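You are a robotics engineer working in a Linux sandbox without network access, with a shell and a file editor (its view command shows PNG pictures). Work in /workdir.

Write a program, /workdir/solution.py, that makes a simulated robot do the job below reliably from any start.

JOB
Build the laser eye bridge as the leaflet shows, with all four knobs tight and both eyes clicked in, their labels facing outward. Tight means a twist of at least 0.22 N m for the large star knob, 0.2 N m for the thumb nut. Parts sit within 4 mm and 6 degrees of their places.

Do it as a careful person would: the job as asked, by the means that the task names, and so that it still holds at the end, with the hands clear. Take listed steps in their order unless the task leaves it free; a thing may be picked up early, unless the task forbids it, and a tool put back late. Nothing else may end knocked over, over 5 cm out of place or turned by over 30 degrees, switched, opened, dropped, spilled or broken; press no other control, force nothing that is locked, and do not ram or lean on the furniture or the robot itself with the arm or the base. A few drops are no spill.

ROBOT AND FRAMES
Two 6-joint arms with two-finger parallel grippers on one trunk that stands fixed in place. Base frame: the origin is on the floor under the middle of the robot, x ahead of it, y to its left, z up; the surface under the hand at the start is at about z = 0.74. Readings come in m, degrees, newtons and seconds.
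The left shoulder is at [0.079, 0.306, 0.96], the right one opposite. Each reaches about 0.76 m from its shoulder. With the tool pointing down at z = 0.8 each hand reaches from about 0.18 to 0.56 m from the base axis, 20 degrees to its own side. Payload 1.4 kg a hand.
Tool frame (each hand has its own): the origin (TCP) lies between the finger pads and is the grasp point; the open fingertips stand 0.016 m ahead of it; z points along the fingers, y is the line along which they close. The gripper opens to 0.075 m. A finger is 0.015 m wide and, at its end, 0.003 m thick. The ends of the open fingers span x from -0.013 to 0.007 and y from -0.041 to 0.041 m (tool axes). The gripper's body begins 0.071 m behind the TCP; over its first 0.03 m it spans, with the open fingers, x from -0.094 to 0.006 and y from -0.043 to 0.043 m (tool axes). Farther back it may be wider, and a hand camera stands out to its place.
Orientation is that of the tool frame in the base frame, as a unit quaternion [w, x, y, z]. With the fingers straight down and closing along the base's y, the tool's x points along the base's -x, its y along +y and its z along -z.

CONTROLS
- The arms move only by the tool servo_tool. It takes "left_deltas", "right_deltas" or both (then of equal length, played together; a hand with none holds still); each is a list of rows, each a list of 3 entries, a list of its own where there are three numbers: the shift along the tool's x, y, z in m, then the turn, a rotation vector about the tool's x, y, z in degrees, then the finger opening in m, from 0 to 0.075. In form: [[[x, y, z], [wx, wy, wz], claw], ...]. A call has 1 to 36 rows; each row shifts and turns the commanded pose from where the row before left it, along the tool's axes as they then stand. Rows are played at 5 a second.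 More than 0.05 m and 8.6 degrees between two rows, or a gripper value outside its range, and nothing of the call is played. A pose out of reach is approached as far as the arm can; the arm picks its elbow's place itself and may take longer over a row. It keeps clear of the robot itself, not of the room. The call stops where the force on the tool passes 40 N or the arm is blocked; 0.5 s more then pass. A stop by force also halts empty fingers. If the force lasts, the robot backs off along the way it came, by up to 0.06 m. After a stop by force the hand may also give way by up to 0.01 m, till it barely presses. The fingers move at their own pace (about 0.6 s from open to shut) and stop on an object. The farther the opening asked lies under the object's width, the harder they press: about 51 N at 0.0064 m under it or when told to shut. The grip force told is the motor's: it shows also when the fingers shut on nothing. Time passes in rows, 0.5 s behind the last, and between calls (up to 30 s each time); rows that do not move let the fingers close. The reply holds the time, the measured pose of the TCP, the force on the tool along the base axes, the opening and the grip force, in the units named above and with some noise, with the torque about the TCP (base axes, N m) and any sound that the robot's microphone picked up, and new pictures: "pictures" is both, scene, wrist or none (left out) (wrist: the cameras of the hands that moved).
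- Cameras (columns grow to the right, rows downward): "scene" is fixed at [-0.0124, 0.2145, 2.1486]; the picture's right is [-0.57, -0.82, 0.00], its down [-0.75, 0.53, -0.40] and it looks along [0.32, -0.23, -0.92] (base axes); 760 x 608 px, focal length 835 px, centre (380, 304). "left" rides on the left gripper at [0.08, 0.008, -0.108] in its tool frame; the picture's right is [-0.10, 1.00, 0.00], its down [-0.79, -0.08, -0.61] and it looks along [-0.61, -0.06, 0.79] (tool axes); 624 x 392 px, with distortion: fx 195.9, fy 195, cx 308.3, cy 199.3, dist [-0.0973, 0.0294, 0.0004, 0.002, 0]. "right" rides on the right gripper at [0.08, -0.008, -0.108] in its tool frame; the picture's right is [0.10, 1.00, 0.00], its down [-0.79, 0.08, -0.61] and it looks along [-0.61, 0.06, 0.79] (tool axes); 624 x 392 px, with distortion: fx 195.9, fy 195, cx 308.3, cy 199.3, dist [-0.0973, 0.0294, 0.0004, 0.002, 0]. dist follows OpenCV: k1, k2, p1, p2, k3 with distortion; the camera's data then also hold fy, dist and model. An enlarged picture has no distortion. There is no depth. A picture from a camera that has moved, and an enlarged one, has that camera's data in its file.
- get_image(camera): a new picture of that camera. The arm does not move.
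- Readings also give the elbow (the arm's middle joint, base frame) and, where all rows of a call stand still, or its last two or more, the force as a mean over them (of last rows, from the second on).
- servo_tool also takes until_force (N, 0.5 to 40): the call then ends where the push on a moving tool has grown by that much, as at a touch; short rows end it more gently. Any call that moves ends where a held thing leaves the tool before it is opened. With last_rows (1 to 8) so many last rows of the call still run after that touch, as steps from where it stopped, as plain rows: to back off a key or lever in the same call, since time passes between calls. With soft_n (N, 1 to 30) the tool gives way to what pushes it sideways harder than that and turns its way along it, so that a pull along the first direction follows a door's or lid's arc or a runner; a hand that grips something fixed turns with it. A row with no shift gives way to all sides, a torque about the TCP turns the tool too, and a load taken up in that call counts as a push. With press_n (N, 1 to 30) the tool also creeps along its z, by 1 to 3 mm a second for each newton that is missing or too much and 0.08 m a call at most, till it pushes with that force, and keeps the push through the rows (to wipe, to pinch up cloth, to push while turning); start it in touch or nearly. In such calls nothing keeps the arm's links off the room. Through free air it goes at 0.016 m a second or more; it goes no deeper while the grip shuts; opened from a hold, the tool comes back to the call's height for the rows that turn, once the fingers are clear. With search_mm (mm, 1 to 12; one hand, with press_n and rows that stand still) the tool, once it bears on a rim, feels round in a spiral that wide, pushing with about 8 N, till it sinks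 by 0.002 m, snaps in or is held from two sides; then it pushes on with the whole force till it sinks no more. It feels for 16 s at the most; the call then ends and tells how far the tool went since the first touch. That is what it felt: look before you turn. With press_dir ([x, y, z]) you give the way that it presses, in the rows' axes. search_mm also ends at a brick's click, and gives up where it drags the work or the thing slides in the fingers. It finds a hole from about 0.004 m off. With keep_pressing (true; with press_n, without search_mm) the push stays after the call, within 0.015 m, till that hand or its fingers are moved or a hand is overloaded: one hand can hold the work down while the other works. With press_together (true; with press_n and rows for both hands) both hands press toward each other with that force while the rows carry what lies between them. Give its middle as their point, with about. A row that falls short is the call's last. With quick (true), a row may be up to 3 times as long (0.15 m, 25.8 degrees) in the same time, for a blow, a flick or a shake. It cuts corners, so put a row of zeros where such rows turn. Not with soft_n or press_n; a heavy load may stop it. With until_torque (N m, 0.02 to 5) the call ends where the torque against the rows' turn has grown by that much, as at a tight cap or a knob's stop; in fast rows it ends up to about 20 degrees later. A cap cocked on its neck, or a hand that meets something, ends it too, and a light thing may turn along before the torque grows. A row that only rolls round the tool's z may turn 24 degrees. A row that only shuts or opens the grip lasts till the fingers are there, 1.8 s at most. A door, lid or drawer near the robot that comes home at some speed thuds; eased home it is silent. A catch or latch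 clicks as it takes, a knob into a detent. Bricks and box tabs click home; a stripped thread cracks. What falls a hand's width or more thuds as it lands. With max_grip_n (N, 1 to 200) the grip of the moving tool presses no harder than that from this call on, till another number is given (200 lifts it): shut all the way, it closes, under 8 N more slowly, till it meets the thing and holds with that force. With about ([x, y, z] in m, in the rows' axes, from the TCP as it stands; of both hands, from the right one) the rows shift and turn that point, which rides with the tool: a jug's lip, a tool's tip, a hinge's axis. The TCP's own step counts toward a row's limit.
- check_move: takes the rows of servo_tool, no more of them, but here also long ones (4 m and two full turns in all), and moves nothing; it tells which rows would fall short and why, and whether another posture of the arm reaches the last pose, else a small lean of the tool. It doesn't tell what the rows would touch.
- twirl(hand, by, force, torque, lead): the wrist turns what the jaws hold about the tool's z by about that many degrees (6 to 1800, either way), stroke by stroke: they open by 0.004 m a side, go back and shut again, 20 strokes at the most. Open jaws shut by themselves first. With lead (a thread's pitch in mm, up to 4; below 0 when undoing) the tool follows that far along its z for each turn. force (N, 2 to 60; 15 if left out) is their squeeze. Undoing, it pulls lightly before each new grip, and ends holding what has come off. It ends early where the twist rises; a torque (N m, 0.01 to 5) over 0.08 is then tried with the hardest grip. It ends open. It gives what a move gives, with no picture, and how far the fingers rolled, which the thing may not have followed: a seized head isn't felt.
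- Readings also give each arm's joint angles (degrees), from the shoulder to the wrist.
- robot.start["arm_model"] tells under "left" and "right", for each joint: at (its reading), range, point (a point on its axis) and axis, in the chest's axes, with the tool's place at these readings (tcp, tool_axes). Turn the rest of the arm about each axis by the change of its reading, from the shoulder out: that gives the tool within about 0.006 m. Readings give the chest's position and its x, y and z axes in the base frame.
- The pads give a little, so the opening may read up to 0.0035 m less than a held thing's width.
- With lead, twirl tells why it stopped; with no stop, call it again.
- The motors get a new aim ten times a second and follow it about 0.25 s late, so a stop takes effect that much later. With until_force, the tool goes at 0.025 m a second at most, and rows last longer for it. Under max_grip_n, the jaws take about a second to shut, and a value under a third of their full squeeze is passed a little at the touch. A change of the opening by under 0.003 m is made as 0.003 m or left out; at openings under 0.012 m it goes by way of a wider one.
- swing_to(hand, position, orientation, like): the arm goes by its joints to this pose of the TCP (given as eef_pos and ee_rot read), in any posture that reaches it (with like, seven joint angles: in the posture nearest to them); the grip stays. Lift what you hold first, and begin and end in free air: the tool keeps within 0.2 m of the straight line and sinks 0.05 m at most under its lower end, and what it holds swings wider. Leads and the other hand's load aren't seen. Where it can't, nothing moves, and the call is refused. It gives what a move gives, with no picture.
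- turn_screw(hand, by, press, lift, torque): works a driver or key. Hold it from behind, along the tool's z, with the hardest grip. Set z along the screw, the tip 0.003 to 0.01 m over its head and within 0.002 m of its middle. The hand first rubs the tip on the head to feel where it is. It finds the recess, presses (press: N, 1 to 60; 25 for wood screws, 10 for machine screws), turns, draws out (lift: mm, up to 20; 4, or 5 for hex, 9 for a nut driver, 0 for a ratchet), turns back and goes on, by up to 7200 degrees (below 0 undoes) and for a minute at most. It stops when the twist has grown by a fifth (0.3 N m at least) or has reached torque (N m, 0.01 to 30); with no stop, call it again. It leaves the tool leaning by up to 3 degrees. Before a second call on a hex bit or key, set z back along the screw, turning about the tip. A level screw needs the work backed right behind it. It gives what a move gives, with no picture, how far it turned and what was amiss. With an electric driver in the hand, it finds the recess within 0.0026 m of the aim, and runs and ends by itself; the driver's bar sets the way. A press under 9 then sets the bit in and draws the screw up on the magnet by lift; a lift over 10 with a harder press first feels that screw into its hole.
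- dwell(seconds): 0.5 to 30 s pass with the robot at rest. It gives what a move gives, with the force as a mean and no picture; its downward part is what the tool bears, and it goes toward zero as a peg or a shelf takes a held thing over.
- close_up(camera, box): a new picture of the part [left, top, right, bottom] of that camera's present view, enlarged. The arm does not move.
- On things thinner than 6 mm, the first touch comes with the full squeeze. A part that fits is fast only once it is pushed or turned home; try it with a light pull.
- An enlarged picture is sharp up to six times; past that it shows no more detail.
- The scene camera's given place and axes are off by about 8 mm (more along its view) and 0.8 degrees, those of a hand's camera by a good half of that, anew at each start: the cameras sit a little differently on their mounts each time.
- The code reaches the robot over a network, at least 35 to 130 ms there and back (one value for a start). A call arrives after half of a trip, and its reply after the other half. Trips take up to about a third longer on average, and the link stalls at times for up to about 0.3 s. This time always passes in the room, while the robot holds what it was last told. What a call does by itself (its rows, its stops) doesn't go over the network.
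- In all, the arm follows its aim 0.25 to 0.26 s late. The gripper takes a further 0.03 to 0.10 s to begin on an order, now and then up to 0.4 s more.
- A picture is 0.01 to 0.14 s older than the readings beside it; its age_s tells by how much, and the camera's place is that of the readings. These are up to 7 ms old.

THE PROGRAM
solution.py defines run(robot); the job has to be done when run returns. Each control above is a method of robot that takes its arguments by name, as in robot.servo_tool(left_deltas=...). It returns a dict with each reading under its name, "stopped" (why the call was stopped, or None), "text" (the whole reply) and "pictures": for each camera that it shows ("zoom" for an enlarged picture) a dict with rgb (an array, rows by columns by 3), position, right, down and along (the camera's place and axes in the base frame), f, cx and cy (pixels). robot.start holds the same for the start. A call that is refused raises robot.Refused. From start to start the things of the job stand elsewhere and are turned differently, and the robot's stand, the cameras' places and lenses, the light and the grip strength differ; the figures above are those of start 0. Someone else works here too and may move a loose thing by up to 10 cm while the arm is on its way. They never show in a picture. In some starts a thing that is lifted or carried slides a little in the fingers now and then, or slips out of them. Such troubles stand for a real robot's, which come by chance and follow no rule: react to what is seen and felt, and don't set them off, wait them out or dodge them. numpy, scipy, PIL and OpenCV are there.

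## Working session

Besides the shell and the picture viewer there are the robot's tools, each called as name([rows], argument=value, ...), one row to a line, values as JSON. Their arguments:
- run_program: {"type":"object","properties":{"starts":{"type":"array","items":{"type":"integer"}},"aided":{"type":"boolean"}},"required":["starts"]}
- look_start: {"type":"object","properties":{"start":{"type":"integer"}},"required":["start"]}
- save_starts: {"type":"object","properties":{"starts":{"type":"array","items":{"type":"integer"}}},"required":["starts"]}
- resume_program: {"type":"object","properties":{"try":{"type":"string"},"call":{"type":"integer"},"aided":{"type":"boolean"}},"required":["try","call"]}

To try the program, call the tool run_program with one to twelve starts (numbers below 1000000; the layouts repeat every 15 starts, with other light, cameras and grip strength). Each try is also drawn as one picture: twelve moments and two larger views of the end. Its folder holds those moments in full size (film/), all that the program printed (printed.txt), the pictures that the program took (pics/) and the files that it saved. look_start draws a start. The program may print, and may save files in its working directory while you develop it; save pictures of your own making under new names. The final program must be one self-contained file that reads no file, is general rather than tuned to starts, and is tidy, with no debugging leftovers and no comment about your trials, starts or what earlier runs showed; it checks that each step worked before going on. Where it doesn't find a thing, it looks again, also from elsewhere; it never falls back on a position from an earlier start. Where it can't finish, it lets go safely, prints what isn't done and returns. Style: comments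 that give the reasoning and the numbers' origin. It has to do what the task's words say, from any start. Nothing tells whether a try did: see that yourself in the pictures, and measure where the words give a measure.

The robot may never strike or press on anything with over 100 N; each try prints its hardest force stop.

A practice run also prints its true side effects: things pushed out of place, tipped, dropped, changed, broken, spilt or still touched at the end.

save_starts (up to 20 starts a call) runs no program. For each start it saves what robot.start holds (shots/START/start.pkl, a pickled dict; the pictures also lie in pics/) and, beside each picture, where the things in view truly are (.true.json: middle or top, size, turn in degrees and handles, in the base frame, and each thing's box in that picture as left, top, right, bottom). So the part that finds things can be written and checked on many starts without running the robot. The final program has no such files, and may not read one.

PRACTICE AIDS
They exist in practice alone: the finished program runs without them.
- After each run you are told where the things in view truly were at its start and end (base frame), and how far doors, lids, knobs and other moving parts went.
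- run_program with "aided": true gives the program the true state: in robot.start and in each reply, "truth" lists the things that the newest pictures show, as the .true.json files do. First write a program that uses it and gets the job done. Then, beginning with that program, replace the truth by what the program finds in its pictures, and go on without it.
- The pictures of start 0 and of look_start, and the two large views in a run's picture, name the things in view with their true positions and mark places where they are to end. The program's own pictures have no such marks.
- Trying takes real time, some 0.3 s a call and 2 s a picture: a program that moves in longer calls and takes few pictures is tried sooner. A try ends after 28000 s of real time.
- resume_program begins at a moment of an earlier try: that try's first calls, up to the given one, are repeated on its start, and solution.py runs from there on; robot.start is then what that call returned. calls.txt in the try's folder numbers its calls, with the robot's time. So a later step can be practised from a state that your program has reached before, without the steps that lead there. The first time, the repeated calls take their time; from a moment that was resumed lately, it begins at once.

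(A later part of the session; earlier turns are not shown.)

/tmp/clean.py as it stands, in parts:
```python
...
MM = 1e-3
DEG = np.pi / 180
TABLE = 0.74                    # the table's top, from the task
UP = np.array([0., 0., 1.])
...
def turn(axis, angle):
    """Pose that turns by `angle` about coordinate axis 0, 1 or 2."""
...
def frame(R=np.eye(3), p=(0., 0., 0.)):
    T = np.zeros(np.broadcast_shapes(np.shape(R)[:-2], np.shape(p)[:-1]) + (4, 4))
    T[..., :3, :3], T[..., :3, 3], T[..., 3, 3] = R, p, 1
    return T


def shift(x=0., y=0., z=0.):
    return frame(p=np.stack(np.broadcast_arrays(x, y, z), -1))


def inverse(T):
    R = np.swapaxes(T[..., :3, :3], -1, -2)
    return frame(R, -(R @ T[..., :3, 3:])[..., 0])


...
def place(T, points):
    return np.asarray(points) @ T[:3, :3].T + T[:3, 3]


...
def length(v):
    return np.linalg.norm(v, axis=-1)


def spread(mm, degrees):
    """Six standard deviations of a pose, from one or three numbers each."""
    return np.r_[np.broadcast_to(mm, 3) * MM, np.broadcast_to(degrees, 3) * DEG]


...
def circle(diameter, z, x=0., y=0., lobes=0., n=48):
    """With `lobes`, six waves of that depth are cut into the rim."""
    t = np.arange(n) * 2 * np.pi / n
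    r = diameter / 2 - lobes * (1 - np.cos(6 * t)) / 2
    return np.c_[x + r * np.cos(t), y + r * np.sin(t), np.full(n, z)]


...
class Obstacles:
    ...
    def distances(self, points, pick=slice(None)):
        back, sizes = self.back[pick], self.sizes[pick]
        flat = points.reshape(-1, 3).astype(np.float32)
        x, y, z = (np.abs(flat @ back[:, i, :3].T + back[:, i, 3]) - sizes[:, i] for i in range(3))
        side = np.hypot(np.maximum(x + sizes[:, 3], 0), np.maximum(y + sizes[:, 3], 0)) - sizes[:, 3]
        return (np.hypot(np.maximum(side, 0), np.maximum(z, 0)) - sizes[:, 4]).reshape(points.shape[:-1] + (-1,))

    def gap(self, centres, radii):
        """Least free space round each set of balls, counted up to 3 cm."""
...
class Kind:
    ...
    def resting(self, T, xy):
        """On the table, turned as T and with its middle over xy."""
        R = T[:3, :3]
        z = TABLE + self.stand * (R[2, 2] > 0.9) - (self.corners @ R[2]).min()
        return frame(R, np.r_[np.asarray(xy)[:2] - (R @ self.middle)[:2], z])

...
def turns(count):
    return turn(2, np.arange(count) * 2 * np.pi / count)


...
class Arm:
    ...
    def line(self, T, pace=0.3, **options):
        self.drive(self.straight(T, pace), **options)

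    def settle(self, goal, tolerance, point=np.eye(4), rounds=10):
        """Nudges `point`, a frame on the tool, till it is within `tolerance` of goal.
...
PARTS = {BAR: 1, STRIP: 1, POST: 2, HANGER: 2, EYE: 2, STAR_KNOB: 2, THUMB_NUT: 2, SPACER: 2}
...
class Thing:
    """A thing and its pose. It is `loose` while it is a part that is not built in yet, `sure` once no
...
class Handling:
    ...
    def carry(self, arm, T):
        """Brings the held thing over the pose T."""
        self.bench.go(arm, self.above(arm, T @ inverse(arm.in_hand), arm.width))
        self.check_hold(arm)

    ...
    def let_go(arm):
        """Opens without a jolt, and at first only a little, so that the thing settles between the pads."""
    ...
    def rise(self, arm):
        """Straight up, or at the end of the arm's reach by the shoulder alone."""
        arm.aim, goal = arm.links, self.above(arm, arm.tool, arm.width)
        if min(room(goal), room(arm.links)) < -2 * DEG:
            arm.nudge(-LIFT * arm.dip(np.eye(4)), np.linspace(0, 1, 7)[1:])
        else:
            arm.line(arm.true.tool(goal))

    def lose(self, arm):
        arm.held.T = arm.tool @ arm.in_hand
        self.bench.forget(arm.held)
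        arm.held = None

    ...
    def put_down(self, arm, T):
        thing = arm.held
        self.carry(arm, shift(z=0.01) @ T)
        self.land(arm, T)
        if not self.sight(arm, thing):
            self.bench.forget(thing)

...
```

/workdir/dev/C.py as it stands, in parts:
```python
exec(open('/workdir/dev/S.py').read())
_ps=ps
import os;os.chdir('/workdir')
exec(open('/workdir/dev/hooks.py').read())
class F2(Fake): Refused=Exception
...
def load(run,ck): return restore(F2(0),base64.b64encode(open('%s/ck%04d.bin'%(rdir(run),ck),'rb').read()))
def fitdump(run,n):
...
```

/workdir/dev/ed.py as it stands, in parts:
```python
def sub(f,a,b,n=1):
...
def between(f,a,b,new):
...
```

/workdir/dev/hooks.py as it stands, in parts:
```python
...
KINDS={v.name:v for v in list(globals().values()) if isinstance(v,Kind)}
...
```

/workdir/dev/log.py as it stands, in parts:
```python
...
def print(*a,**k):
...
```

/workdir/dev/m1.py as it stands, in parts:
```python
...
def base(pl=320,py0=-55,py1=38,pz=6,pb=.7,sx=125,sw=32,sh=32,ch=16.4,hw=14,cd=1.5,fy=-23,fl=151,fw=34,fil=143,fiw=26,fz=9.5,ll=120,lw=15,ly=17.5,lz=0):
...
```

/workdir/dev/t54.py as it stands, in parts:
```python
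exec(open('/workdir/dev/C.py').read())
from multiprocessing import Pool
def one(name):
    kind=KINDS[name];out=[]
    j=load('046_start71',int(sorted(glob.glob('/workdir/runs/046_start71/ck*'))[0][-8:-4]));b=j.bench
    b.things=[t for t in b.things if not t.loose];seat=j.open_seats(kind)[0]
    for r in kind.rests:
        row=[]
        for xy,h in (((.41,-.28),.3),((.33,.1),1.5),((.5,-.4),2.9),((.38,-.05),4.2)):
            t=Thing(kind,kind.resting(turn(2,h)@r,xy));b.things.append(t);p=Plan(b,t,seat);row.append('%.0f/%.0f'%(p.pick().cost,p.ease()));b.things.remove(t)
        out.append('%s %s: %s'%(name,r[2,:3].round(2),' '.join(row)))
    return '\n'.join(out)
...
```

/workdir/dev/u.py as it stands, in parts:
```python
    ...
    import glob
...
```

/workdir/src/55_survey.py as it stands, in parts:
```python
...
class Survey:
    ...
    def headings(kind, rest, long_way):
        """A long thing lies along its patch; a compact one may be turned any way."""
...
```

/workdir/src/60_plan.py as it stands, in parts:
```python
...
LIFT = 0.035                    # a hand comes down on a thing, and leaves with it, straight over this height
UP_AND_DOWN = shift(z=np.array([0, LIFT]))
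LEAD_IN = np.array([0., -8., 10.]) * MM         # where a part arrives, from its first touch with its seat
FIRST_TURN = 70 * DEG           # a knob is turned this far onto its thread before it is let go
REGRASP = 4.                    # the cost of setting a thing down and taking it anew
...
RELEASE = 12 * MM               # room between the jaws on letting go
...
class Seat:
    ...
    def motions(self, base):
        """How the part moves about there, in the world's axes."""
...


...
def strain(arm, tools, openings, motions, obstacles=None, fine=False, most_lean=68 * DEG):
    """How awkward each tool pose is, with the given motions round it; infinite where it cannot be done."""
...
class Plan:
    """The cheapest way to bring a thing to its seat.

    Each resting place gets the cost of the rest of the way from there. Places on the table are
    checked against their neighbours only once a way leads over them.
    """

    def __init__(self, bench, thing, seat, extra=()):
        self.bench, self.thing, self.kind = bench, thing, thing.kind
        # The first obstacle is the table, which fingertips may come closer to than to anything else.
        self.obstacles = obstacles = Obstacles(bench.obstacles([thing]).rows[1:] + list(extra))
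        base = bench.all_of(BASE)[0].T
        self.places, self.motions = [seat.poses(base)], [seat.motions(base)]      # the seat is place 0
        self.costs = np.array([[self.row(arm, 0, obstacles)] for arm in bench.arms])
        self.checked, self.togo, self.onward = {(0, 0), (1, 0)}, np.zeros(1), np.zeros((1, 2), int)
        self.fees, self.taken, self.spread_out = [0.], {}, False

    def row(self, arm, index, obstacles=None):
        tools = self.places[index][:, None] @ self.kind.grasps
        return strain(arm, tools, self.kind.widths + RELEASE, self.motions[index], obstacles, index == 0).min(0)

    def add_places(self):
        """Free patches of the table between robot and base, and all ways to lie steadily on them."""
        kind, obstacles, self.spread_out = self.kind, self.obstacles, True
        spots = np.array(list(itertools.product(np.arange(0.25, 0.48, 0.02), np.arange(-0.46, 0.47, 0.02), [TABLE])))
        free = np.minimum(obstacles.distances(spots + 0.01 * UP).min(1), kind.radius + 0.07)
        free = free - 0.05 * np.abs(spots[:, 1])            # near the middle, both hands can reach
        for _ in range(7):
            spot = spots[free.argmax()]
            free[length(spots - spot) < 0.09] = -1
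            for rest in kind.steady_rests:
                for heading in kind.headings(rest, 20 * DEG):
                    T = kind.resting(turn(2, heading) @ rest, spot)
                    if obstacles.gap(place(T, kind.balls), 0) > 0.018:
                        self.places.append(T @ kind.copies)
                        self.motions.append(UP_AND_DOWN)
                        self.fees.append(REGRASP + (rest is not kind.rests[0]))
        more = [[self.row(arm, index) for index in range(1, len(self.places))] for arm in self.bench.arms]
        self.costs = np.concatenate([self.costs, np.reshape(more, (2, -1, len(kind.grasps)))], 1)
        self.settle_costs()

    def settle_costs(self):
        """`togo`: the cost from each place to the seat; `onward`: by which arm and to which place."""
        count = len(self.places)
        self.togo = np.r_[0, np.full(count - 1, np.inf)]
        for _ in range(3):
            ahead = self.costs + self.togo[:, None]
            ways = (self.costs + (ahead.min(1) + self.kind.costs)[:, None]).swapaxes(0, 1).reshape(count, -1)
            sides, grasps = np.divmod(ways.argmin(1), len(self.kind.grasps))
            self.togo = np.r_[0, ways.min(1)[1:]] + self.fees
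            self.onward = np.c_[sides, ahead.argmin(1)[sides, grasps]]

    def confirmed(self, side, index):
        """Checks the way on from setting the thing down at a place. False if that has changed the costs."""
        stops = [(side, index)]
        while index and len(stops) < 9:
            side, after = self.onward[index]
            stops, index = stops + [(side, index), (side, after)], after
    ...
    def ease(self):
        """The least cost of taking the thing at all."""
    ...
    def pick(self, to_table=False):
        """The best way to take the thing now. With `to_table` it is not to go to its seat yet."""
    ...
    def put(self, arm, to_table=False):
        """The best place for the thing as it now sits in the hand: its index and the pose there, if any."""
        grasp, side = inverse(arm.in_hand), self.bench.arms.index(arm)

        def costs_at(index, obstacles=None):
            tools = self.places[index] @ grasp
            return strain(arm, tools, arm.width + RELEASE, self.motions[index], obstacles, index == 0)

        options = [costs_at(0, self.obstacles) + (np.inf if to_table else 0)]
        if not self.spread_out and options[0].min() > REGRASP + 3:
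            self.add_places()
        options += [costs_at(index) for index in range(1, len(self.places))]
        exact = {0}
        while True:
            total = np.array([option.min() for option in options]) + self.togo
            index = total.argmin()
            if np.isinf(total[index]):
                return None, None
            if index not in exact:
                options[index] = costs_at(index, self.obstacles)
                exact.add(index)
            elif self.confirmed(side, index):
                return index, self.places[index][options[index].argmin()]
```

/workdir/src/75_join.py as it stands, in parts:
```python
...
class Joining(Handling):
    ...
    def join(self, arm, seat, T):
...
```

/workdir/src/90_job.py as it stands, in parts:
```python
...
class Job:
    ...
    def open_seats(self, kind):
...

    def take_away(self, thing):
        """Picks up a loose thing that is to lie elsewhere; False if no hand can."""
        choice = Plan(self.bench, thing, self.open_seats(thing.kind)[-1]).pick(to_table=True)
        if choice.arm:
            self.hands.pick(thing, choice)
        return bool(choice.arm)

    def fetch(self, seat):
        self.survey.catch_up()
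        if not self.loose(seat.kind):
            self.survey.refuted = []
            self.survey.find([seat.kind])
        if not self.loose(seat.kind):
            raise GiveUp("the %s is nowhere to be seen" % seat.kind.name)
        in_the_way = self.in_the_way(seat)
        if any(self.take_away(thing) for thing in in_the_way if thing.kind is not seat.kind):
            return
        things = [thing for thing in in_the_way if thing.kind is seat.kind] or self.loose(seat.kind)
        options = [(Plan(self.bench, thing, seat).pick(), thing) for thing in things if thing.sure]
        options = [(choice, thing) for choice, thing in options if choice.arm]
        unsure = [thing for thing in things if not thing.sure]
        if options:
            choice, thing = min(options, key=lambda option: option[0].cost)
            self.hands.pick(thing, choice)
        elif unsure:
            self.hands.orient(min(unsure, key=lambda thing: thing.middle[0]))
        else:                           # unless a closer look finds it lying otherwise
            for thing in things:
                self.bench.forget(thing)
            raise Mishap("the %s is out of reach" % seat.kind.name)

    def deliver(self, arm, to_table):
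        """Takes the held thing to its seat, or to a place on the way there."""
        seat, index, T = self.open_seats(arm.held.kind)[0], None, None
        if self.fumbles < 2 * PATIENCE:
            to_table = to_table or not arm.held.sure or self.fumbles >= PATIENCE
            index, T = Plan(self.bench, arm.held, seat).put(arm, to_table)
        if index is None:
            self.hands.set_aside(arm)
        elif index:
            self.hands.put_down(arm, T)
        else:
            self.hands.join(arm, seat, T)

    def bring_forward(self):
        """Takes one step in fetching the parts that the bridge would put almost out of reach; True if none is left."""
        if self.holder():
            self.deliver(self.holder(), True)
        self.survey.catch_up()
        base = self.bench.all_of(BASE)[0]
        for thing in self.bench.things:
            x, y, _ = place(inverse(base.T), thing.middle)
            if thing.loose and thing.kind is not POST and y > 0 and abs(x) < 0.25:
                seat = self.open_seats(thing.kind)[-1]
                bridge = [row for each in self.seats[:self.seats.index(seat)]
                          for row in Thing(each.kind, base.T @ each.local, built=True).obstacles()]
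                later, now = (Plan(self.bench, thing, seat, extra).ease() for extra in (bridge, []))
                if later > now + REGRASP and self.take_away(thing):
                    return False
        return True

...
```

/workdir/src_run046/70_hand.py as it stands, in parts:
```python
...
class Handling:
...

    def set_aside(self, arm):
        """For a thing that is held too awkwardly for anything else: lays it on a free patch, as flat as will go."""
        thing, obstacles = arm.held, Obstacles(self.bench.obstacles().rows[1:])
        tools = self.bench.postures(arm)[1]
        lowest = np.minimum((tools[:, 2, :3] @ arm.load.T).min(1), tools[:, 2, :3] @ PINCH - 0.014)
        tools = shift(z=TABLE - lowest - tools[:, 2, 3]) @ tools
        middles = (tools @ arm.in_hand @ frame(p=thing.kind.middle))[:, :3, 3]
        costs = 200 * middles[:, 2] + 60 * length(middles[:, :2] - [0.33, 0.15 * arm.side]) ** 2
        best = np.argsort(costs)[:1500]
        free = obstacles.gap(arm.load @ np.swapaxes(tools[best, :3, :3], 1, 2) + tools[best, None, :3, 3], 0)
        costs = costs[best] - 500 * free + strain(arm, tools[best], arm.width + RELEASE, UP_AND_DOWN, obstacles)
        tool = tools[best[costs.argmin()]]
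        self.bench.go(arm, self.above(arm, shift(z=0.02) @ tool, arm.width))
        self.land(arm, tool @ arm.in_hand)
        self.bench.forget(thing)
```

```bash
cd /workdir && cat src/50_bench.py src/55_survey.py
```

```text
# ----------------------------------------------------------------------------------------------
# The bench: what stands where, looking at it, and moving through it
# ----------------------------------------------------------------------------------------------

PARTS = {BAR: 1, STRIP: 1, POST: 2, HANGER: 2, EYE: 2, STAR_KNOB: 2, THUMB_NUT: 2, SPACER: 2}
FURNITURE = [(shift(0.5, 0, TABLE - 0.5), 2, 2, 0.5, 0, 0),           # the table
             (shift(0, 0, 0.8), 0.165, 0.47, 0.1, 0, 0)]              # the stand that carries the arms
# Until the table is surveyed, the hands stay over the height of a post and short of the leaflet's top.
UNSURVEYED = [(shift(0.6, 0, TABLE), 0.45, 1, 0.165, 0, 0), (shift(1, 0, TABLE), 0.25, 1, 0.26, 0, 0)]
BERTH = 0.02                    # kept from everything in transit; the arm cuts corners by about half of it
LEAST_REACH = 0.13              # nearer to the first joint's axis, a small step of the wrist swings the whole arm
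# Ways to raise the hand before and after a transit: turns of shoulder, elbow and wrist.
RAISES = np.array([(0, *three, 0, 0) for three in ((0, 0, 0), (-7, 0, 7), (-15, 0, 15), (-15, 0, 0), (-35, 20, 15),
                                                   (-28, 0, 28), (-30, 0, 0), (-53, 25, 28), (-57, 15, 42))]) * DEG


class Thing:
    """A thing and its pose. It is `loose` while it is a part that is not built in yet, `sure` once no
    flip of that pose is in question, and `proven` once a close look has shown it clearly."""

    def __init__(self, kind, T, built=False):
        self.kind, self.T = kind, T
        self.loose, self.sure, self.proven = kind in PARTS and not built, not kind.markings, False

    @property
    def middle(self):
        return place(self.T, self.kind.middle)

    def obstacles(self):
        rows = self.kind.obstacles(self.T, 0 if self.kind in PARTS or self.kind is BASE else 3 * MM)
        if self.kind is BAR and not self.loose:         # a curtain under it: a hand there could not rise
            rows.append((self.T @ shift(z=-0.07), SOCKET_X * MM, 2 * MM, 0.07, 0, 0))
        return rows


class SceneCamera:
    name = "scene"

    def __init__(self, robot):
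        self.camera_pose = given_pose(robot.start["pictures"]["scene"])
        self.lens = self.view(robot.start["pictures"]["scene"])

    def view(self, picture):
        return View(picture, self.name, self.camera_pose)


class Bench:
    def __init__(self, robot):
        self.robot, self.scene = robot, SceneCamera(robot)
        self.arms = [Arm(robot, "left"), Arm(robot, "right")]
        self.things, self.unknown = [], UNSURVEYED
        self.lost = []                  # things that a close look has not found where they were thought to be
        self.chance = np.random.default_rng(0)

    def all_of(self, kind):
        return [thing for thing in self.things if thing.kind is kind]

    def forget(self, thing):
        self.things.remove(thing)
        self.lost.append(thing)

    def around(self, point, radius, without=()):
        """Shapes and poses of the things that come within `radius` of a point."""
        return [(thing.kind.shape, thing.T) for thing in self.things
                if thing not in without and length(thing.middle - point) < radius + thing.kind.radius]

    # -- pictures ------------------------------------------------------------------------------

    def look(self, camera, points=None, margin=0.):
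        """A new picture, enlarged round the given points if there are any."""
        if points is None:
            picture = self.robot.get_image(camera=camera.name)["pictures"][camera.name]
        else:
            lens = camera.lens
            lens.T = camera.camera_pose
            pixels = np.clip(lens.project(points)[0], 0, lens.size)
            low, high = pixels.min(0), pixels.max(0)
            size = (high - low + 2 * lens.pixels(np.mean(points, 0), margin)) / lens.size
            size = np.clip(size.max(), 1 / 6, 0.98) * lens.size            # sharp up to six times
            corner = np.clip((low + high - size) / 2, 0, lens.size - size)
            box = [int(value) for value in (*corner, *(corner + size))]
            picture = self.robot.close_up(camera=camera.name, box=box)["pictures"]["zoom"]
        view = camera.view(picture)
        for arm in self.arms:
            if arm is not camera:
                centres, radii = arm.all_balls()
                view.paint_balls(view.mask, centres, radii + 0.01)
        return view

    def postures(self, arm):
        """Random postures with a fairly upright hand over the table, and their tool poses."""
        low, high = np.array([[-85, -15, 31, 10, -45, -85], [85, 75, 130, 78, 45, 85]]) * DEG
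        links = self.chance.uniform(low, high, (40000, 6))
        tools = arm.true.tool(links)
        good = (np.abs(tools[:, 2, 3] - TABLE - 0.18) < 0.14) & (tools[:, 2, 2] < -np.cos(50 * DEG))
        return links[good], tools[good]

    def vantages(self, points, normals, without=(), count=3):
        """Takes a hand to one place after another from which it sees well the points on faces with
        these normals, and yields its arm there."""
        options = []
        for arm in self.arms:
            links, tools = self.postures(arm)
            eyes = (tools @ arm.true.mount)[:, :3, 3]
            sight = eyes[:, None] - points
            worth = (np.clip((unit(sight) * normals).sum(2), 0.3, 0.65) - 0.3) / np.maximum(length(sight), 0.2)
            best = np.argsort(-worth.mean(1))[:2000]
            worth = worth[best] * arm.sees(tools[best], points, OPEN)
            order = np.argsort(-worth.mean(1))[:400]
            order = order[self.obstacles().gap(*arm.balls(links[best[order]], OPEN)) > 0.025][:80]
            for i, each in zip(best[order], worth[order]):
                for shape, T in self.around(points.mean(0), 0.15, without):
                    each = each * ~shape.hides(place(inverse(T), points), place(inverse(T), eyes[i]))
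                options.append((each.mean() - 0.02 * length(links[i] - arm.links), arm, links[i], eyes[i]))
        for _ in range(count):
            if options:
                _, arm, links, eye = max(options, key=lambda option: option[0])
                options = [option for option in options if length(option[3] - eye) > 0.07]
                self.go(arm, links, OPEN)
                yield arm

    # -- moving --------------------------------------------------------------------------------

    def obstacles(self, without=(), arm=None):
        """All but the given things; for an arm, also the other arm."""
        rows = FURNITURE + self.unknown
        for thing in self.things:
            if thing not in without and all(thing is not each.held for each in self.arms):
                rows = rows + thing.obstacles()
        for other in self.arms:
            if arm is not None and other is not arm:
                centres, radii = other.all_balls()
                rows = rows + [(frame(p=centre), 0, 0, 0, 0, radius + 0.02)
                               for centre, radius in zip(centres, radii) if radius > 0.03]
                rows.append((other.tool @ shift(z=-0.05), 0.1, 0.07, 0.07, 0, 0))
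        return Obstacles(rows)

    def route(self, arm, goal, berth):
        """Joint-space corners of a free way to `goal`, if any: direct, else over raised or random waypoints."""
        obstacles, load, width = self.obstacles(arm=arm), arm.load, arm.width
        ends = np.array([arm.aim, goal])
        tips, gaps = arm.true.tool(ends)[:, :3, 3], obstacles.gap(*arm.balls(ends, width, load))
        least_reach, checked = min(wrist_reach(ends).min() - 0.01, LEAST_REACH), {}

        def free(a, b):
            key = (a.tobytes(), b.tobytes())
            if key not in checked:
                path = np.linspace(a, b, 3 + int(np.abs(b - a) @ [1, 1, 1, 0.6, 0.6, 0.3] / (2 * DEG)))
                # Near a tight end the berth may be less; it has to widen on the way out.
                away = length(arm.true.tool(path)[:, None, :3, 3] - tips)
                need = np.minimum((gaps + 0.2 * np.maximum(away - 0.02, 0)).min(1), berth) - 2 * MM
                checked[key] = wrist_reach(path).min() > least_reach and all(
                    (obstacles.gap(*arm.balls(path[part::4], width, load)) >= need[part::4]).all()
                    for part in (2, 0, 1, 3) if part < len(path))
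            return checked[key]

        def raised(links):
            return np.clip(links + RAISES, np.minimum(links, JOINT_LOW), np.maximum(links, JOINT_HIGH))

        def extent(way):
            return length(np.diff(way, axis=0)).sum()

        starts, finishes = ([via for via in raised(end) if free(end, via)] for end in ends)
        ways = sorted(([ends[0], a, b, goal] for a, b in itertools.product(starts, finishes)), key=extent)
        detours = []
        for _, a, b, _ in itertools.islice(itertools.cycle(ways), 80):
            via = np.clip((a + b) / 2 + self.chance.normal([0, -20, 10, 0, 0, 0], 18) * DEG, JOINT_LOW, JOINT_HIGH)
            detours.append([ends[0], a, via, b, goal])
        return next((way for way in ways + sorted(detours, key=extent) if all(map(free, way[1:-2], way[2:-1]))), None)

    def go(self, arm, goal, opening=None):
        """Takes an arm to the given links, after the other has made room."""
        for other in self.arms:
            if other is not arm and goal is not arm.home:
                self.park(other)
        if not arm.held and opening is not None and opening < arm.opening:
            arm.grip(opening)
        for share in (1, 0.5, 0.25):            # a narrow way is taken slowly, so that corners are cut less
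            way = self.route(arm, goal, share * BERTH)
            if way:
                break
        else:
            raise Mishap("there is no free way for the %s hand" % arm.name)
        arm.drive(arm.paced(way, max(share, 0.4)))
        if not arm.held and opening is not None and opening > arm.opening:
            arm.grip(opening)

    def park(self, arm):
        if np.abs(arm.links - arm.home).max() > 5 * DEG:
            self.go(arm, arm.home)


# ----------------------------------------------------------------------------------------------
# Finding the things
# ----------------------------------------------------------------------------------------------

def propped(kind, found, view, others):
    """A fit that lets the thing lean, as it does if it has fallen onto another. With so much freedom
    a wrong pose can look fair, so only a sure one counts."""
    middle = frame(p=place(found.T, kind.middle))
    free = steady_fit(kind.shape, found.T, [view], spread(8, 12), others=others, axes=middle)
    lowest = place(free.T, kind.corners)[:, 2].min() - TABLE
    return free if free.quality > 0.75 and -5 * MM < lowest < 0.04 else found


class Survey:
    def __init__(self, bench):
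        self.bench, self.refuted = bench, []

    def catch_up(self):
        """Looks whether someone has moved things, and searches for those that were lost."""
        lost, self.bench.lost = self.bench.lost, []
        self.refuted += lost
        self.scan(self.bench.scene)
        for thing in lost:
            self.find([thing.kind], thing.middle)

    def missing(self):
        wanted = {BASE: 1, LEAFLET: 1, RACK: 1, **PARTS}
        return [kind for kind, count in wanted.items() if len(self.bench.all_of(kind)) < count]

    def viewpoints(self, near=None):
        """The scene camera, a close look round the place `near`, and the hands' cameras from high over the table."""
        bench = self.bench
        for arm in bench.arms:
            bench.park(arm)
        yield bench.scene
        if near is not None:
            yield from bench.vantages(np.r_[near[:2], TABLE] + MM * circle(120, 0, n=12), UP, count=2)
        stops = []
        for arm, (heading, out, tilt) in itertools.product(bench.arms, (
                (-25, 0.28, 15), (15, 0.28, 15), (-55, 0.3, 10), (-40, 0.42, 25), (0, 0.42, 25), (40, 0.3, 10))):
            heading *= arm.side * DEG
            T = frame(p=np.r_[arm.shoulder[:2], 1.] + out * level_axis(heading / DEG)) @ pointing(heading, tilt * DEG)
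            stops.append((0 if near is None else length(place(T, [0, 0, 0.28]) - near), arm, arm.true.links(T)))
        for _, arm, links in sorted(stops, key=lambda stop: stop[0]):
            try:
                bench.go(arm, links)
                yield arm
            except Mishap:
                continue

    def find(self, kinds=None, near=None):
        """Looks from more and more places till none of the kinds is missing."""
        cameras = self.viewpoints(near)
        while any(kinds is None or kind in kinds for kind in self.missing()):
            camera = next(cameras, None)
            if camera is None:
                return False
            self.scan(camera)
        return True

    def scan(self, camera):
        """Forgets loose things that are not where they were, and puts names to unexplained patches."""
        bench = self.bench
        wide = bench.look(camera)
        for arm in bench.arms:
            if arm.held:
                wide.paint(wide.mask, arm.held.kind.shape, arm.tool @ arm.in_hand, 4 * MM)
        table = TableMap(wide, wide.mask)
        for thing in list(bench.things):
            movable = thing.kind is RACK or thing.loose and thing.kind is not POST
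            if movable and camera is bench.scene and self.filled(table, thing.kind, thing.T, thing) < 0.3:
                bench.things.remove(thing)
        for rack in bench.all_of(RACK):
            self.posts_in(rack, camera)
        # The base comes first: the cameras are calibrated on it before anything else is measured.
        tried, calibrated = [], bool(bench.all_of(BASE))
        while True:
            wanted = [kind for kind in self.missing() if calibrated or kind is BASE]
            known = np.zeros_like(wide.mask)
            for thing in bench.things:
                wide.paint(known, thing.kind.shape, thing.T, 4 * MM if thing.kind in PARTS else 7 * MM)
            blobs = [blob for blob in table.blobs(known) if self.suspects(blob, wanted)
                     and not any(colour == blob.colour and length(blob.points.mean(0) - middle) < 6 * MM
                                 for middle, colour in tried)]
            if not blobs:
                return
            # Small grey patches go last: they may be bits of the leaflet, or glare on a coloured thing.
            blob = max(blobs, key=lambda blob: (LEAFLET in self.suspects(blob, wanted), blob.colour != "grey",
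                                                len(blob.points)))
            if not self.identify(camera, table, blob, self.suspects(blob, wanted)):
                tried.append((blob.points.mean(0), blob.colour))

    def filled(self, table, kind, T, thing=None):
        """The share of a thing's silhouette that stands out from the table; 1 if little of it is in view."""
        if any(thing is not None and arm.held is thing for arm in self.bench.arms):
            return 1.
        cells = table.silhouette([(kind.shape, T)])
        others = table.silhouette((other.kind.shape, other.T) for other in self.bench.things if other is not thing)
        shown = cells & table.seen & ~others
        return table.odd[shown].mean() if shown.sum() > max(0.6 * cells.sum(), 20) else 1.

    @staticmethod
    def suspects(blob, kinds):
        """The kinds whose colour and size would make such a patch, even if half hidden or not alone."""
        area, span = len(blob.points) * CELL ** 2, length(np.ptp(blob.points, axis=0))
        if LEAFLET in kinds and blob.colour == LEAFLET.colour and area > 0.03:      # it covers 0.04 m2 or more
            return [LEAFLET]
        return [kind for kind in kinds if kind is not LEAFLET and kind.colour == blob.colour
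                and span > 0.7 * kind.radius and 0.012 * (kind is BASE) < area < 0.045]

    def identify(self, camera, table, blob, kinds):
        """Adds the thing that explains a patch best, if there is one."""
        bench, wide = self.bench, table.view
        view = wide if kinds == [LEAFLET] else bench.look(camera, blob.points[::3], 0.02)
        pixel, offsets = wide.project(blob.points)[0].mean(0), blob.points - blob.points.mean(0)
        long_way = np.linalg.eigh(offsets.T @ offsets)[1][:, 2]
        others = bench.around(blob.points.mean(0), 0.15 + length(offsets).max())
        sigma = spread([15, 15, 2], [0.4, 0.4, 10]) if len(bench.things) else spread(15, [2, 2, 10])
        best, score = None, FOUND
        for upright in (True, False):
            for kind in kinds:
                for rest in kind.rests[:kind is not POST] if upright else kind.rests[1:]:
                    middle = wide.at_height(pixel, place(rest, kind.middle)[2])
                    poses = [kind.resting(turn(2, heading) @ rest, middle)
                             for heading in self.headings(kind, rest, long_way)]
                    radius = 0.012 + abs(length(offsets).max() - kind.radius)
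                    if kind is LEAFLET:
                        poses, radius = self.leaflet_poses(blob), 0.04
                    found = locate(kind.shape, poses, [view], radius, sigma, others)
                    if 0.2 < found.quality < FOUND and kind in PARTS and camera is not bench.scene:
                        found = propped(kind, found, view, others)
                    if found.quality > score and self.plausible(kind, found, view, table, blob):
                        best, score = Thing(kind, found.T), found.quality
            if score > 0.8:
                break
            score += 0.1 * bool(best)           # things seldom lie upset, so such a fit has to be clearly better
        if best:
            bench.things.append(best)
            if best.kind is RACK:
                self.posts_in(best, camera if bench.all_of(POST) else None)
        return best

    def plausible(self, kind, found, view, table, blob):
        """A find has to rest on a good part of its outline, to stand out from the table and to lie on the patch
        that it is to explain. The scene camera is not to repeat what a closer look has shown to be wrong."""
        middle = found.T[:3, 3] if kind is LEAFLET else place(found.T, kind.middle)
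        if view.camera == "scene" and any(thing.kind is kind and length(thing.middle - middle) < 0.015
                                          for thing in self.refuted):
            return False
        if kind is LEAFLET:
            aside, behind, _ = place(inverse(self.bench.all_of(BASE)[0].T), middle)
            if behind < 0 or abs(aside) > 0.45:         # it stands behind the work; the table's edges look like it
                return False
        cells = table.silhouette([(kind.shape, found.T)])
        return (((middle > GRID[0, 0]) & (middle < GRID[-1, -1]))[:2].all()
                and found.support > 0.4 * len(outline(kind.shape, found.T, view, whole=True).points)
                and self.filled(table, kind, found.T) > (0.25 if kind is POST else 0.45)
                and (cells & blob.cells).sum() > min(0.5 * blob.cells.sum(), 0.2 * cells.sum()))

    @staticmethod
    def headings(kind, rest, long_way):
        """A long thing lies along its patch; a compact one may be turned any way."""
        headings = kind.headings(rest, min(12 * DEG, 6 * MM / kind.radius))
        corners = place(rest, kind.corners)[:, :2]
        sizes, axes = np.linalg.eigh(np.cov(corners.T))
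        if sizes[1] > 6 * sizes[0] and kind.radius > 0.06:
            across = turn(2, headings)[:, :2, :2] @ axes[:, 0] @ long_way[:2]
            headings = headings[np.abs(across) < np.sin(12 * DEG)]
        return headings

    @staticmethod
    def leaflet_poses(blob):
        """The board faces the robot. Other things may touch its patch, so its foot is tried every 4 cm all over it."""
        feet = np.unique(np.round(blob.points[:, :2] / 0.04), axis=0) * 0.04
        return (shift(*feet.T, TABLE)[:, None] @ turn(2, np.arange(-114, -65, 2) * DEG)).reshape(-1, 4, 4)

    def posts_in(self, rack, camera):
        """A bright post makes no clear patch, so it is looked for in the rack's holes. Without a camera
        they are taken to be there; the hand that comes for one will see."""
        bench = self.bench
        for T in rack.T @ RACK_HOLES:
            if POST in self.missing() and all(length(post.T[:3, 3] - T[:3, 3]) > 0.02 for post in bench.all_of(POST)):
                if camera is None or steady_fit(POST.shape, T, [bench.look(camera, place(T, POST.corners), 0.02)],
                                                spread(3, 1), others=bench.around(T[:3, 3], 0.15)).quality > FOUND:
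                    bench.things.append(Thing(POST, T))
```

```bash
cd /workdir && sed -n 130,329p src/40_arm.py; cat dev/ed.py
```

```text
        return self.shoulder + np.concatenate([arm, hand], -2), radii

    def all_balls(self):
        """The whole arm as it stands."""
        centres, radii = self.balls(self.links, self.width)
        upper = np.linspace(centres[6], self.shoulder - 0.06 * UP, 8)
        return np.vstack([centres, upper]), np.r_[radii, np.full(8, 0.06)]

    # -- readings ------------------------------------------------------------------------------

    @staticmethod
    def refine(q, pose, T, sigma):
        """Joint readings are rounded to 0.1 degrees; a pose read with them is finer."""
        J = jacobian(pose, q) / sigma[:, None]
        return q + np.linalg.solve(J.T @ J + np.eye(6) / (0.04 * DEG) ** 2, J.T @ (difference(T, pose(q)) / sigma))

    def take(self, reply, passed=()):
        """Takes in the readings of a reply. `passed` are the readings expected on the way there."""
        self.reply, before = reply, self.q
        w, *xyz = reply[self.name + "_ee_rot"]
        T = frame(Rotation.from_quat([*xyz, w]).as_matrix(), reply[self.name + "_eef_pos"])
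        self.q = self.refine(self.angles_in(reply), self.read_pose, T, spread(0.1, 0.05))
        self.width = reply[self.name + "_width"]
        self.heard += str(reply.get("heard") or "")
        moved = np.where(np.abs(self.q - before) > 0.04 * DEG, self.q - before, 0)
        self.slack = np.clip(self.slack + moved / np.maximum(self.true.play, 1e-4), -1, 1)
        for q in passed:
            self.slack = np.where(np.abs(self.q - q) > 0.6 * DEG, np.sign(self.q - q), self.slack)

    def view(self, picture):
        self.q = self.refine(self.q, lambda q: self.read_pose(q) @ self.camera, given_pose(picture), spread(0.1, 0.01))
        view = View(picture, self.name, self.camera_pose)
        view.paint(view.mask, hand_shape(self.width), self.tool, 0.5 * MM)
        return view

    # -- motion --------------------------------------------------------------------------------

    def swing(self, q):
        """A move by the joints. Afterwards the commanded pose, which no reading tells, is known."""
        T = self.read_pose(q)
        x, y, z, w = Rotation.from_matrix(T[:3, :3]).as_quat()
        self.take(self.robot.swing_to(hand=self.name, position=T[:3, 3].tolist(), orientation=[w, x, y, z]), [self.q])
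        self.sent, self.aim = q.copy(), self.links

    def take_stock(self):
        """In free air, a lead of the command that friction cannot explain has to be sag."""
        self.aim = self.links
        lead = self.sent - self.aim - self.bearing(self.aim)
        self.sag = np.clip(np.clip(self.sag, lead - 1.5 * self.band, lead + 1.5 * self.band), -MOST_SAG, MOST_SAG)

    def lead_for(self, links, force, point):
        """How far the command has to lead the links for a point of the tool to exert a force."""
        return jacobian(lambda q: chain(q + self.true.zero)[3] @ frame(p=point), links)[:3].T @ force / STIFFNESS

    def bearing(self, links):
        """The lead that bears the weight of what the hand holds."""
        if not self.held:
            return np.zeros(6)
        return self.lead_for(links, self.held.kind.weight * UP, place(self.in_hand, self.held.kind.middle))

    @staticmethod
    def rows_to(start, end, opening):
        """Rows that lead the command from one set of joint angles to another, each just under the robot's limit."""
        for count in itertools.count(1):
            poses = chain(np.linspace(start, end, count + 1))[3]
            steps = vector_of(inverse(poses[:-1]) @ poses[1:])
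            if length(steps[:, :3]).max() < 0.049 and length(steps[:, 3:]).max() < 8.5 * DEG:
                return [[step[:3].tolist(), (step[3:] / DEG).tolist(), float(opening)] for step in steps]

    def still_rows(self, count):
        return [[[0, 0, 0], [0, 0, 0], float(self.opening)]] * count

    def follow(self, path, free=True, rest=1, push=0., **options):
        """Drives the links along a path, a row for each entry, and tells why it was stopped, if it was.

        The command of a moving joint is at the front edge of its dead band, that of a resting joint
        in the middle, where the robot's own rounding of the pose does not stir it. `push` is a further
        lead. A path that is not `free` may touch things, so its lag tells nothing about the joints.
        """
        path = np.reshape(path, (-1, 6))
        before, passed = self.links, np.vstack([self.aim, path[:-1]])
        ways = np.sign(path - passed) * (np.abs(path - passed) > 0.003 * DEG)
        rows, commands = [], []
        for links, way, more in zip(path, ways, np.broadcast_to(push, path.shape)):
            command = links + self.band * way + self.bearing(links) + self.sag + more
            rows += self.rows_to(self.sent, command, self.opening)
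            commands += list(np.linspace(self.sent, command, len(rows) - len(commands) + 1)[1:])
            self.sent, self.aim = command, links
        rows += self.still_rows(rest)
        altered = False
        for end in range(MOST_ROWS, len(rows) + MOST_ROWS, MOST_ROWS):
            try:
                reply = self.robot.servo_tool(**{self.name + "_deltas": rows[end - MOST_ROWS:end]}, **options)
            except self.robot.Refused as refusal:
                reply = {**self.robot.dwell(seconds=0.5), "stopped": str(refusal)}
            # Rows are steps: after a call that has ended early, the next ones would lead somewhere else.
            astray = end < len(commands) and np.abs(self.angles_in(reply) - commands[end - 1]).max() > ASTRAY
            if reply["stopped"] or astray:
                self.take(reply)
                self.sent, self.aim = self.q.copy(), self.links
                self.swing(self.q)
                return reply["stopped"] or "it has left its path"
            altered |= ALTERED in reply["text"]
        self.take(reply, passed + self.true.play * self.slack)
        short = length((self.true.tool(self.aim) - self.tool)[:3, 3])           # in free air, 12 mm at most
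        if free and (np.abs(self.aim - self.links).max() > ASTRAY or short > 0.022):
            self.sag = np.zeros(6)
            self.swing(self.q)
            return "it fell short of its aim"
        if altered:
            self.swing(self.q)
        elif free:
            self.learn(ways[-1], self.links - before)
        return None

    def learn(self, way, moved):
        """Corrects the leads: where a joint has moved, the command is at the edge of its dead band."""
        lag = self.aim - self.links
        stirred = (way == 0) * np.sign(moved) * (np.abs(moved) > 0.1 * DEG)
        surprise = lag * np.abs(way) + (lag * np.abs(stirred) - self.band * stirred)
        self.sag = self.sag + surprise * np.where(np.abs(moved) > 0.04 * DEG, 0.3, 0.8)
        self.band = np.clip(self.band + 0.08 * surprise * (way + stirred), 0.4 * FRICTION, 2 * FRICTION)
        self.take_stock()

    @staticmethod
    def paced(corners, pace=1.):
        """A path through joint-space corners, 35 mm or 7 degrees a row, that eases in and out."""
        fine = np.vstack([np.linspace(a, b, 8, endpoint=False) for a, b in zip(corners, corners[1:])] + [corners[-1]])
        poses = chain(fine)[3]
        steps = vector_of(inverse(poses[:-1]) @ poses[1:])
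        effort = np.max([length(steps[:, :3]) / 0.035, length(steps[:, 3:]) / (7 * DEG),
                         np.abs(np.diff(fine, axis=0)).max(1) / (7 * DEG)], 0) / pace
        clock = np.r_[0, np.cumsum(effort + 1e-9)]
        count = int(np.ceil(clock[-1] + 1.5))
        rising, falling = 0.5 * np.arange(1, count + 1), 0.12 * 3. ** np.minimum(np.arange(count), 3)[::-1]
        speeds = np.minimum(np.minimum(rising, falling), 1)
        marks = np.cumsum(speeds) / speeds.sum() * clock[-1]
        return np.stack([np.interp(marks, clock, joint) for joint in fine.T], 1)

    def straight(self, T, pace=0.3):
        """The path on which the tool goes straight to T."""
        start = self.true.tool(self.aim)
        way = difference(T, start)
        share = np.linspace(0, 1, 2 + int(length(way[:3]) / 0.006 + length(way[3:]) / (3 * DEG)))[:, None]
        poses = frame(p=share * way[:3]) @ about(start[:3, 3], pose_of(share * np.r_[0, 0, 0, way[3:]])) @ start
        links = self.true.links(poses[1:])
        if room(links).min() < -3.5 * DEG:
            raise Mishap("a pose is out of reach")
        return self.paced(np.vstack([self.aim, links]), pace)

    def drive(self, path, **options):
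        stopped = self.follow(path, **options)
        if stopped:
            raise Mishap("the %s hand did not get there (%s)" % (self.name, stopped))

    def line(self, T, pace=0.3, **options):
        self.drive(self.straight(T, pace), **options)

    def settle(self, goal, tolerance, point=np.eye(4), rounds=10):
        """Nudges `point`, a frame on the tool, till it is within `tolerance` of goal.

        Every joint that moves may stop a little off, so as few as will do are used.
        """
        for _ in range(rounds):
            error = difference(goal, self.tool @ point) / tolerance
            if np.abs(error).max() < 1:
                return True
            J = jacobian(lambda links: self.true.tool(links) @ point, self.links) / tolerance[:, None]
            parts = J * TEAMS[:, None]
            across = np.swapaxes(parts, 1, 2)
            steps = np.linalg.solve(across @ parts + np.eye(6) / (3 * DEG) ** 2, across @ error[:, None])[..., 0]
            expected = (error - steps @ J.T) ** 2 + TEAMS @ (J * SCATTER).T ** 2
            self.nudge(steps[(expected ** 2).sum(1).argmin()])
        return np.abs(difference(goal, self.tool @ point) / tolerance).max() < 1

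    def nudge(self, step, shares=(1,), **options):
        self.aim = self.links
        self.drive(self.aim + np.outer(shares, step), **options)

    def bear_down(self, tools, force, **options):
        """Leads the tool through poses while the fingers push; tells why it was stopped, if it was."""
        path = self.true.links(np.array(tools))
        push = [self.lead_for(links, -force * UP, PINCH) for links in path]
        return self.follow(path, free=False, rest=2, push=push, **options)

    def dip(self, point):
        """The turn of the shoulder that lowers a frame on the tool, for each metre."""
        return np.array([0, -1 / jacobian(lambda links: self.true.tool(links) @ point, self.links)[2, 1], 0, 0, 0, 0])

    def relax(self):
        """Takes the command back to where the links are, so that the hand pushes on nothing."""
        self.nudge(np.zeros(6), [0], free=False)

    def grip(self, opening):
        self.opening = opening
        self.take(self.robot.servo_tool(**{self.name + "_deltas": self.still_rows(2)}))
        if ALTERED in self.reply["text"]:
            self.swing(self.q)


def sub(f,a,b,n=1):
    f='/workdir/'+(f if '/' in f else __import__('glob').glob('/workdir/src/%s*'%f)[0][9:])
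    s=open(f).read(); assert s.count(a)>=1,(f,a); assert n==0 or s.count(a)==1,('many',f,a); open(f,'w').write(s.replace(a,b))
def between(f,a,b,new):
    f='/workdir/'+(f if '/' in f else __import__('glob').glob('/workdir/src/%s*'%f)[0][9:])
    s=open(f).read(); i=s.index(a); j=s.index(b,i+1) if b else len(s); open(f,'w').write(s[:i]+new+s[j:])
```

```bash
cd /workdir && cp -r src src_ctx13 && cat > /tmp/e1.py <<'EOF'
exec(open('/workdir/dev/ed.py').read())
sub('60','''UP_AND_DOWN = shift(z=np.array([0, LIFT]))
''','''UP_AND_DOWN = shift(z=np.array([0, LIFT]))
ALL_ROUND = np.vstack([UP_AND_DOWN, frame(p=circle(45, 15, n=4) * MM)])         # room to draw back any way
''')
sub('60','''    """The cheapest way to bring a thing to its seat.
''','''    """The cheapest way to bring a thing to its seat, or without a seat, to tip it toward upright.
''')
sub('60','''        self.places, self.motions = [seat.poses(base)], [seat.motions(base)]      # the seat is place 0
''','''        self.places = [seat.poses(base) if seat else self.perches()]            # the goal is place 0
        self.motions = [seat.motions(base) if seat else ALL_ROUND]
''')
between('60','    def row(self, arm, index','        more = [[self.row','''    def row(self, arm, index, obstacles=None):
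        """For each grasp, the cost of using it at a place."""
        kind, poses = self.kind, self.places[index]
        costs = [strain(arm, poses[i:i + 72, None] @ kind.grasps, kind.widths + RELEASE, self.motions[index],
                        obstacles, index == 0) for i in range(0, len(poses), 72)]
        return np.vstack(costs + [kind.costs + np.inf]).min(0)

    def layouts(self, tilts, count):
        """Poses with the given tilts on so many free patches of the table, between robot and base."""
        kind, obstacles = self.kind, self.obstacles
        spots = np.array(list(itertools.product(np.arange(0.25, 0.48, 0.02), np.arange(-0.46, 0.47, 0.02), [TABLE])))
        free = np.minimum(obstacles.distances(spots + 0.01 * UP).min(1), kind.radius + 0.07)
        free = free - 0.05 * np.abs(spots[:, 1])            # near the middle, both hands can reach
        for _ in range(count):
            spot = spots[free.argmax()]
            free[length(spots - spot) < 0.09] = -1
            for tilt in tilts:
                for heading in kind.headings(tilt, 20 * DEG):
                    T = kind.resting(turn(2, heading) @ tilt, spot)
                    if obstacles.gap(place(T, kind.balls), 0) > 0.018:
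                        yield T

    def perches(self):
        """Poses more upright than the present one, from which the thing's weight tips it farther that way.
        They are 10 degrees past the balance, and high enough for a finger to open under the thing."""
        kind = self.kind
        tilts = turn(0, np.arange(0, np.arccos(np.clip(self.thing.T[2, 2], -1, 0.99)), 10 * DEG))[:, None] @ turns(4)
        heights = (tilts[..., 2, :3] @ (kind.middle - kind.corners).T).max(-1)
        tipping = (heights[:-3] < heights[1:-2]) & (heights[1:-2] < np.minimum(heights[3:], 0.035))
        tipping[:-1] &= ~tipping[1:]
        poses = shift(z=5 * MM) @ np.reshape(list(self.layouts(tilts[1:-2][tipping], 3)), (-1, 1, 4, 4))
        return (poses @ kind.copies).reshape(-1, 4, 4)

    def add_places(self):
        """Takes in the ways to lie steadily on the table."""
        kind, self.spread_out = self.kind, True
        for T in self.layouts(kind.steady_rests, 7):
            self.places.append(T @ kind.copies)
            self.motions.append(UP_AND_DOWN)
            self.fees.append(REGRASP + (T[2, 2] < 0.99))
''')
sub('60','''        if not self.spread_out and options[0].min() > REGRASP + 3:''','''        if not self.spread_out and options[0].min(initial=np.inf) > REGRASP + 3:''')
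sub('60','''np.array([option.min() for option in options])''','''np.array([option.min(initial=np.inf) for option in options])''')
sub('70','''    def set_aside(self, arm):''','''    def tip_over(self, arm, T):
        """Lets a thing go as it leans. The hand draws back along its fingers, one of which may be under it."""
        self.carry(arm, shift(z=0.01) @ T)
        arm.line(T @ inverse(arm.in_hand))
        arm.settle(T @ inverse(arm.in_hand), spread([5, 5, 1.5], 2), rounds=2)
        self.lose(arm)
        self.let_go(arm)
        arm.line(arm.tool @ shift(z=-0.027))
        self.rise(arm)

    def set_aside(self, arm):''')
between('90','    def take_away(self','    def fetch(','''    def take_away(self, thing, to_tip=False):
        """Picks up a loose thing that is to lie elsewhere, or to be tipped over; False if no hand can."""
        seat = None if to_tip else self.open_seats(thing.kind)[-1]
        choice = Plan(self.bench, thing, seat).pick(to_table=not to_tip)
        if choice.arm:
            self.hands.pick(thing, choice)
        return bool(choice.arm)

''')
sub('90','''        else:                           # unless a closer look finds it lying otherwise
            for thing in things:
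''','''        elif not any(self.take_away(thing, to_tip=True) for thing in things):
            for thing in things:                # a closer look may find it lying otherwise
''')
between('90','''        if index is None:
            self.hands.set_aside''','    def bring_forward','''            if index is None:
                seat = None
                index, T = Plan(self.bench, arm.held, seat).put(arm)
        if index is None:
            self.hands.set_aside(arm)
        elif index:
            self.hands.put_down(arm, T)
        elif seat:
            self.hands.join(arm, seat, T)
        else:
            self.hands.tip_over(arm, T)

''')
EOF
python /tmp/e1.py && grep -n "def circle" -A6 src/*.py && cat dev/S.py && cat > dev/t55.py <<'EOF'
exec(open('/workdir/dev/C.py').read())
from multiprocessing import Pool
import resource
def one(name):
    kind=KINDS[name];out=[]
    j=load('046_start71',int(sorted(glob.glob('/workdir/runs/046_start71/ck*'))[0][-8:-4]));b=j.bench
    b.things=[t for t in b.things if not t.loose];seat=j.open_seats(kind)[0]
    for r in kind.rests:
        row=[]
        for xy,h in (((.41,-.28),.3),((.33,.1),1.5),((.5,-.4),2.9)):
            t=Thing(kind,kind.resting(turn(2,h)@r,xy));b.things.append(t);t0=time.time();p=Plan(b,t,None);c=p.pick();s=''
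            if c.arm:
                a=c.arm;a.held=t;a.in_hand=inverse(c.tool)@t.T;w=a.width;a.width=c.opening-.018;i,T=Plan(b,t,None).put(a);a.held=None;a.width=w
                s=' -> %s %s'%(i,None if i is None else T[2,:3].round(2))
            row.append('%.0f/%.0f%s (%.0fs)'%(c.cost,p.ease(),s,time.time()-t0));b.things.remove(t)
        out.append('%s %s n%d leans%s: %s'%(name,r[2,:3].round(2),len(p.places[0]),np.unique(np.round(np.arccos(p.places[0][:,2,2])/DEG)),' | '.join(row)))
    return '\n'.join(out)+' mem %d MB'%(resource.getrusage(0).ru_maxrss/1000)
for l in Pool(2).map(one,sys.argv[1:] or [k.name for k in PARTS],1): print(l)
EOF
time python dev/t55.py hanger "star knob" "thumb nut" "reflector strip" "cross bar"
```

```text
src/20_vision.py:108:def circle(diameter, z, x=0., y=0., lobes=0., n=48):
src/20_vision.py-109-    """With `lobes`, six waves of that depth are cut into the rim."""
src/20_vision.py-110-    t = np.arange(n) * 2 * np.pi / n
src/20_vision.py-111-    r = diameter / 2 - lobes * (1 - np.cos(6 * t)) / 2
src/20_vision.py-112-    return np.c_[x + r * np.cos(t), y + r * np.sin(t), np.full(n, z)]
src/20_vision.py-113-
src/20_vision.py-114-
import os;os.environ["OMP_NUM_THREADS"]=os.environ["OPENBLAS_NUM_THREADS"]="1"
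import glob,sys,pickle,time,json
for f in sorted(glob.glob('/workdir/src/*.py')): exec(compile(open(f).read(),f,'exec'))
sys.path.insert(0,'/workdir/dev')
from u import sheet
np.set_printoptions(suppress=True,precision=2,linewidth=200)
def draw(v,items,scale=1,others=(),col=(255,255,0),im=None):
    if im is None: im=cv2.resize(v.image.astype(np.uint8),None,fx=scale,fy=scale,interpolation=cv2.INTER_CUBIC)
    for sh,T in items:
        for p in outline(sh,T,v,others,3.5).pixels: cv2.circle(im,tuple(np.round(((p+.5)*scale-.5)*16).astype(int).tolist()),8,col,-1,cv2.LINE_AA,4)
    return im
def shot(st): return pickle.load(open('/workdir/shots/%d/start.pkl'%st,'rb'))
def truth(st):
    S={}
    for f in glob.glob('/workdir/shots/%d/pics/*.true.json'%st):
        J=json.load(open(f));J=J if isinstance(J,list) else J.get('things',J)
        for t in J: S[(t['name'],tuple(t['centre']))]=t
    return list(S.values())
class Fake:
    def __init__(s,st): s.start=shot(st)
def pic(run,n):
    f=glob.glob('/workdir/runs/%s*/pics/%03d_*.png'%(run,n))[0];d=json.load(open(f[:-4]+'.json'));d['rgb']=cv2.imread(f)[:,:,::-1].copy()
    return View(d,'x',given_pose(d))
def bundle(build,par,free,obs,reach=(6,4,3,2,2,1.5,1.5)):
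    "obs: [views,T,others,sigma]"
    for L in reach:
        sh=build(**par);shs=[build(**{**par,k:par[k]+.01}) for k in free];n=len(free);H=np.eye(n)*1.;g=np.zeros(n);R=[]
        for ob in obs:
            views,T,oth,sg=ob;T=ob[1]=fit(sh,T,views,sg,(L,L),oth).T;Js=[];rs=[];ws=[]
            for v in views:
                o=outline(sh,T,v,oth,3)
                if len(o.points)<5: continue
                off,q=nearest_edges(v,o,L);pr=lambda P,T=T:((v.project(place(T,P))[0]-o.pixels)*o.normals).sum(1)
                A,B=sh.table[:,:3],sh.table[:,3:6];t=np.clip(((o.points[:,None]-A)*(B-A)).sum(2)/((B-A)**2).sum(1),0,1)
                k=length(A+t[...,None]*(B-A)-o.points[:,None]).argmin(1);t=t[np.arange(len(k)),k][:,None]
                J=[pr(s.table[k,:3]*(1-t)+s.table[k,3:6]*t)/.01 for s in shs]+[pr(o.points,T@pose_of(1e-5*e))/1e-5 for e in np.eye(6)]
                Js.append(np.array(J).T);rs.append(off);ws.append(q*o.weight/(1+(off/(L/2.5))**2)**2);R.append(off[q>.3])
            J=np.vstack(Js);r=np.concatenate(rs);w=np.concatenate(ws);A=J.T@(J*w[:,None]);b=J.T@(w*r)
            A[n:,n:]+=np.diag(sg**-2.);K=A[:n,n:]@np.linalg.inv(A[n:,n:]);H+=A[:n,:n]-K@A[n:,:n];g+=b[:n]-K@b[n:]
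        d=np.linalg.solve(H,g)
        for k,a in zip(free,d): par[k]=round(float(par[k]+a),3)
    print('med %.3f'%np.median(np.abs(np.concatenate(R))),' '.join('%s=%.2f(%.2f)'%(k,par[k],s) for k,s in zip(free,np.sqrt(np.diag(np.linalg.inv(H)))*.4)))
def ps(T): return '(%s | %s)'%(' '.join('%.1f'%v for v in T[:3,3]/MM),' '.join('%.1f'%v for v in Rotation.from_matrix(T[:3,:3]).as_euler('ZYX')/DEG))
Still running in the background as job /tmp/bash_jobs.1000/a93d114238d1 (pid 6301).
```

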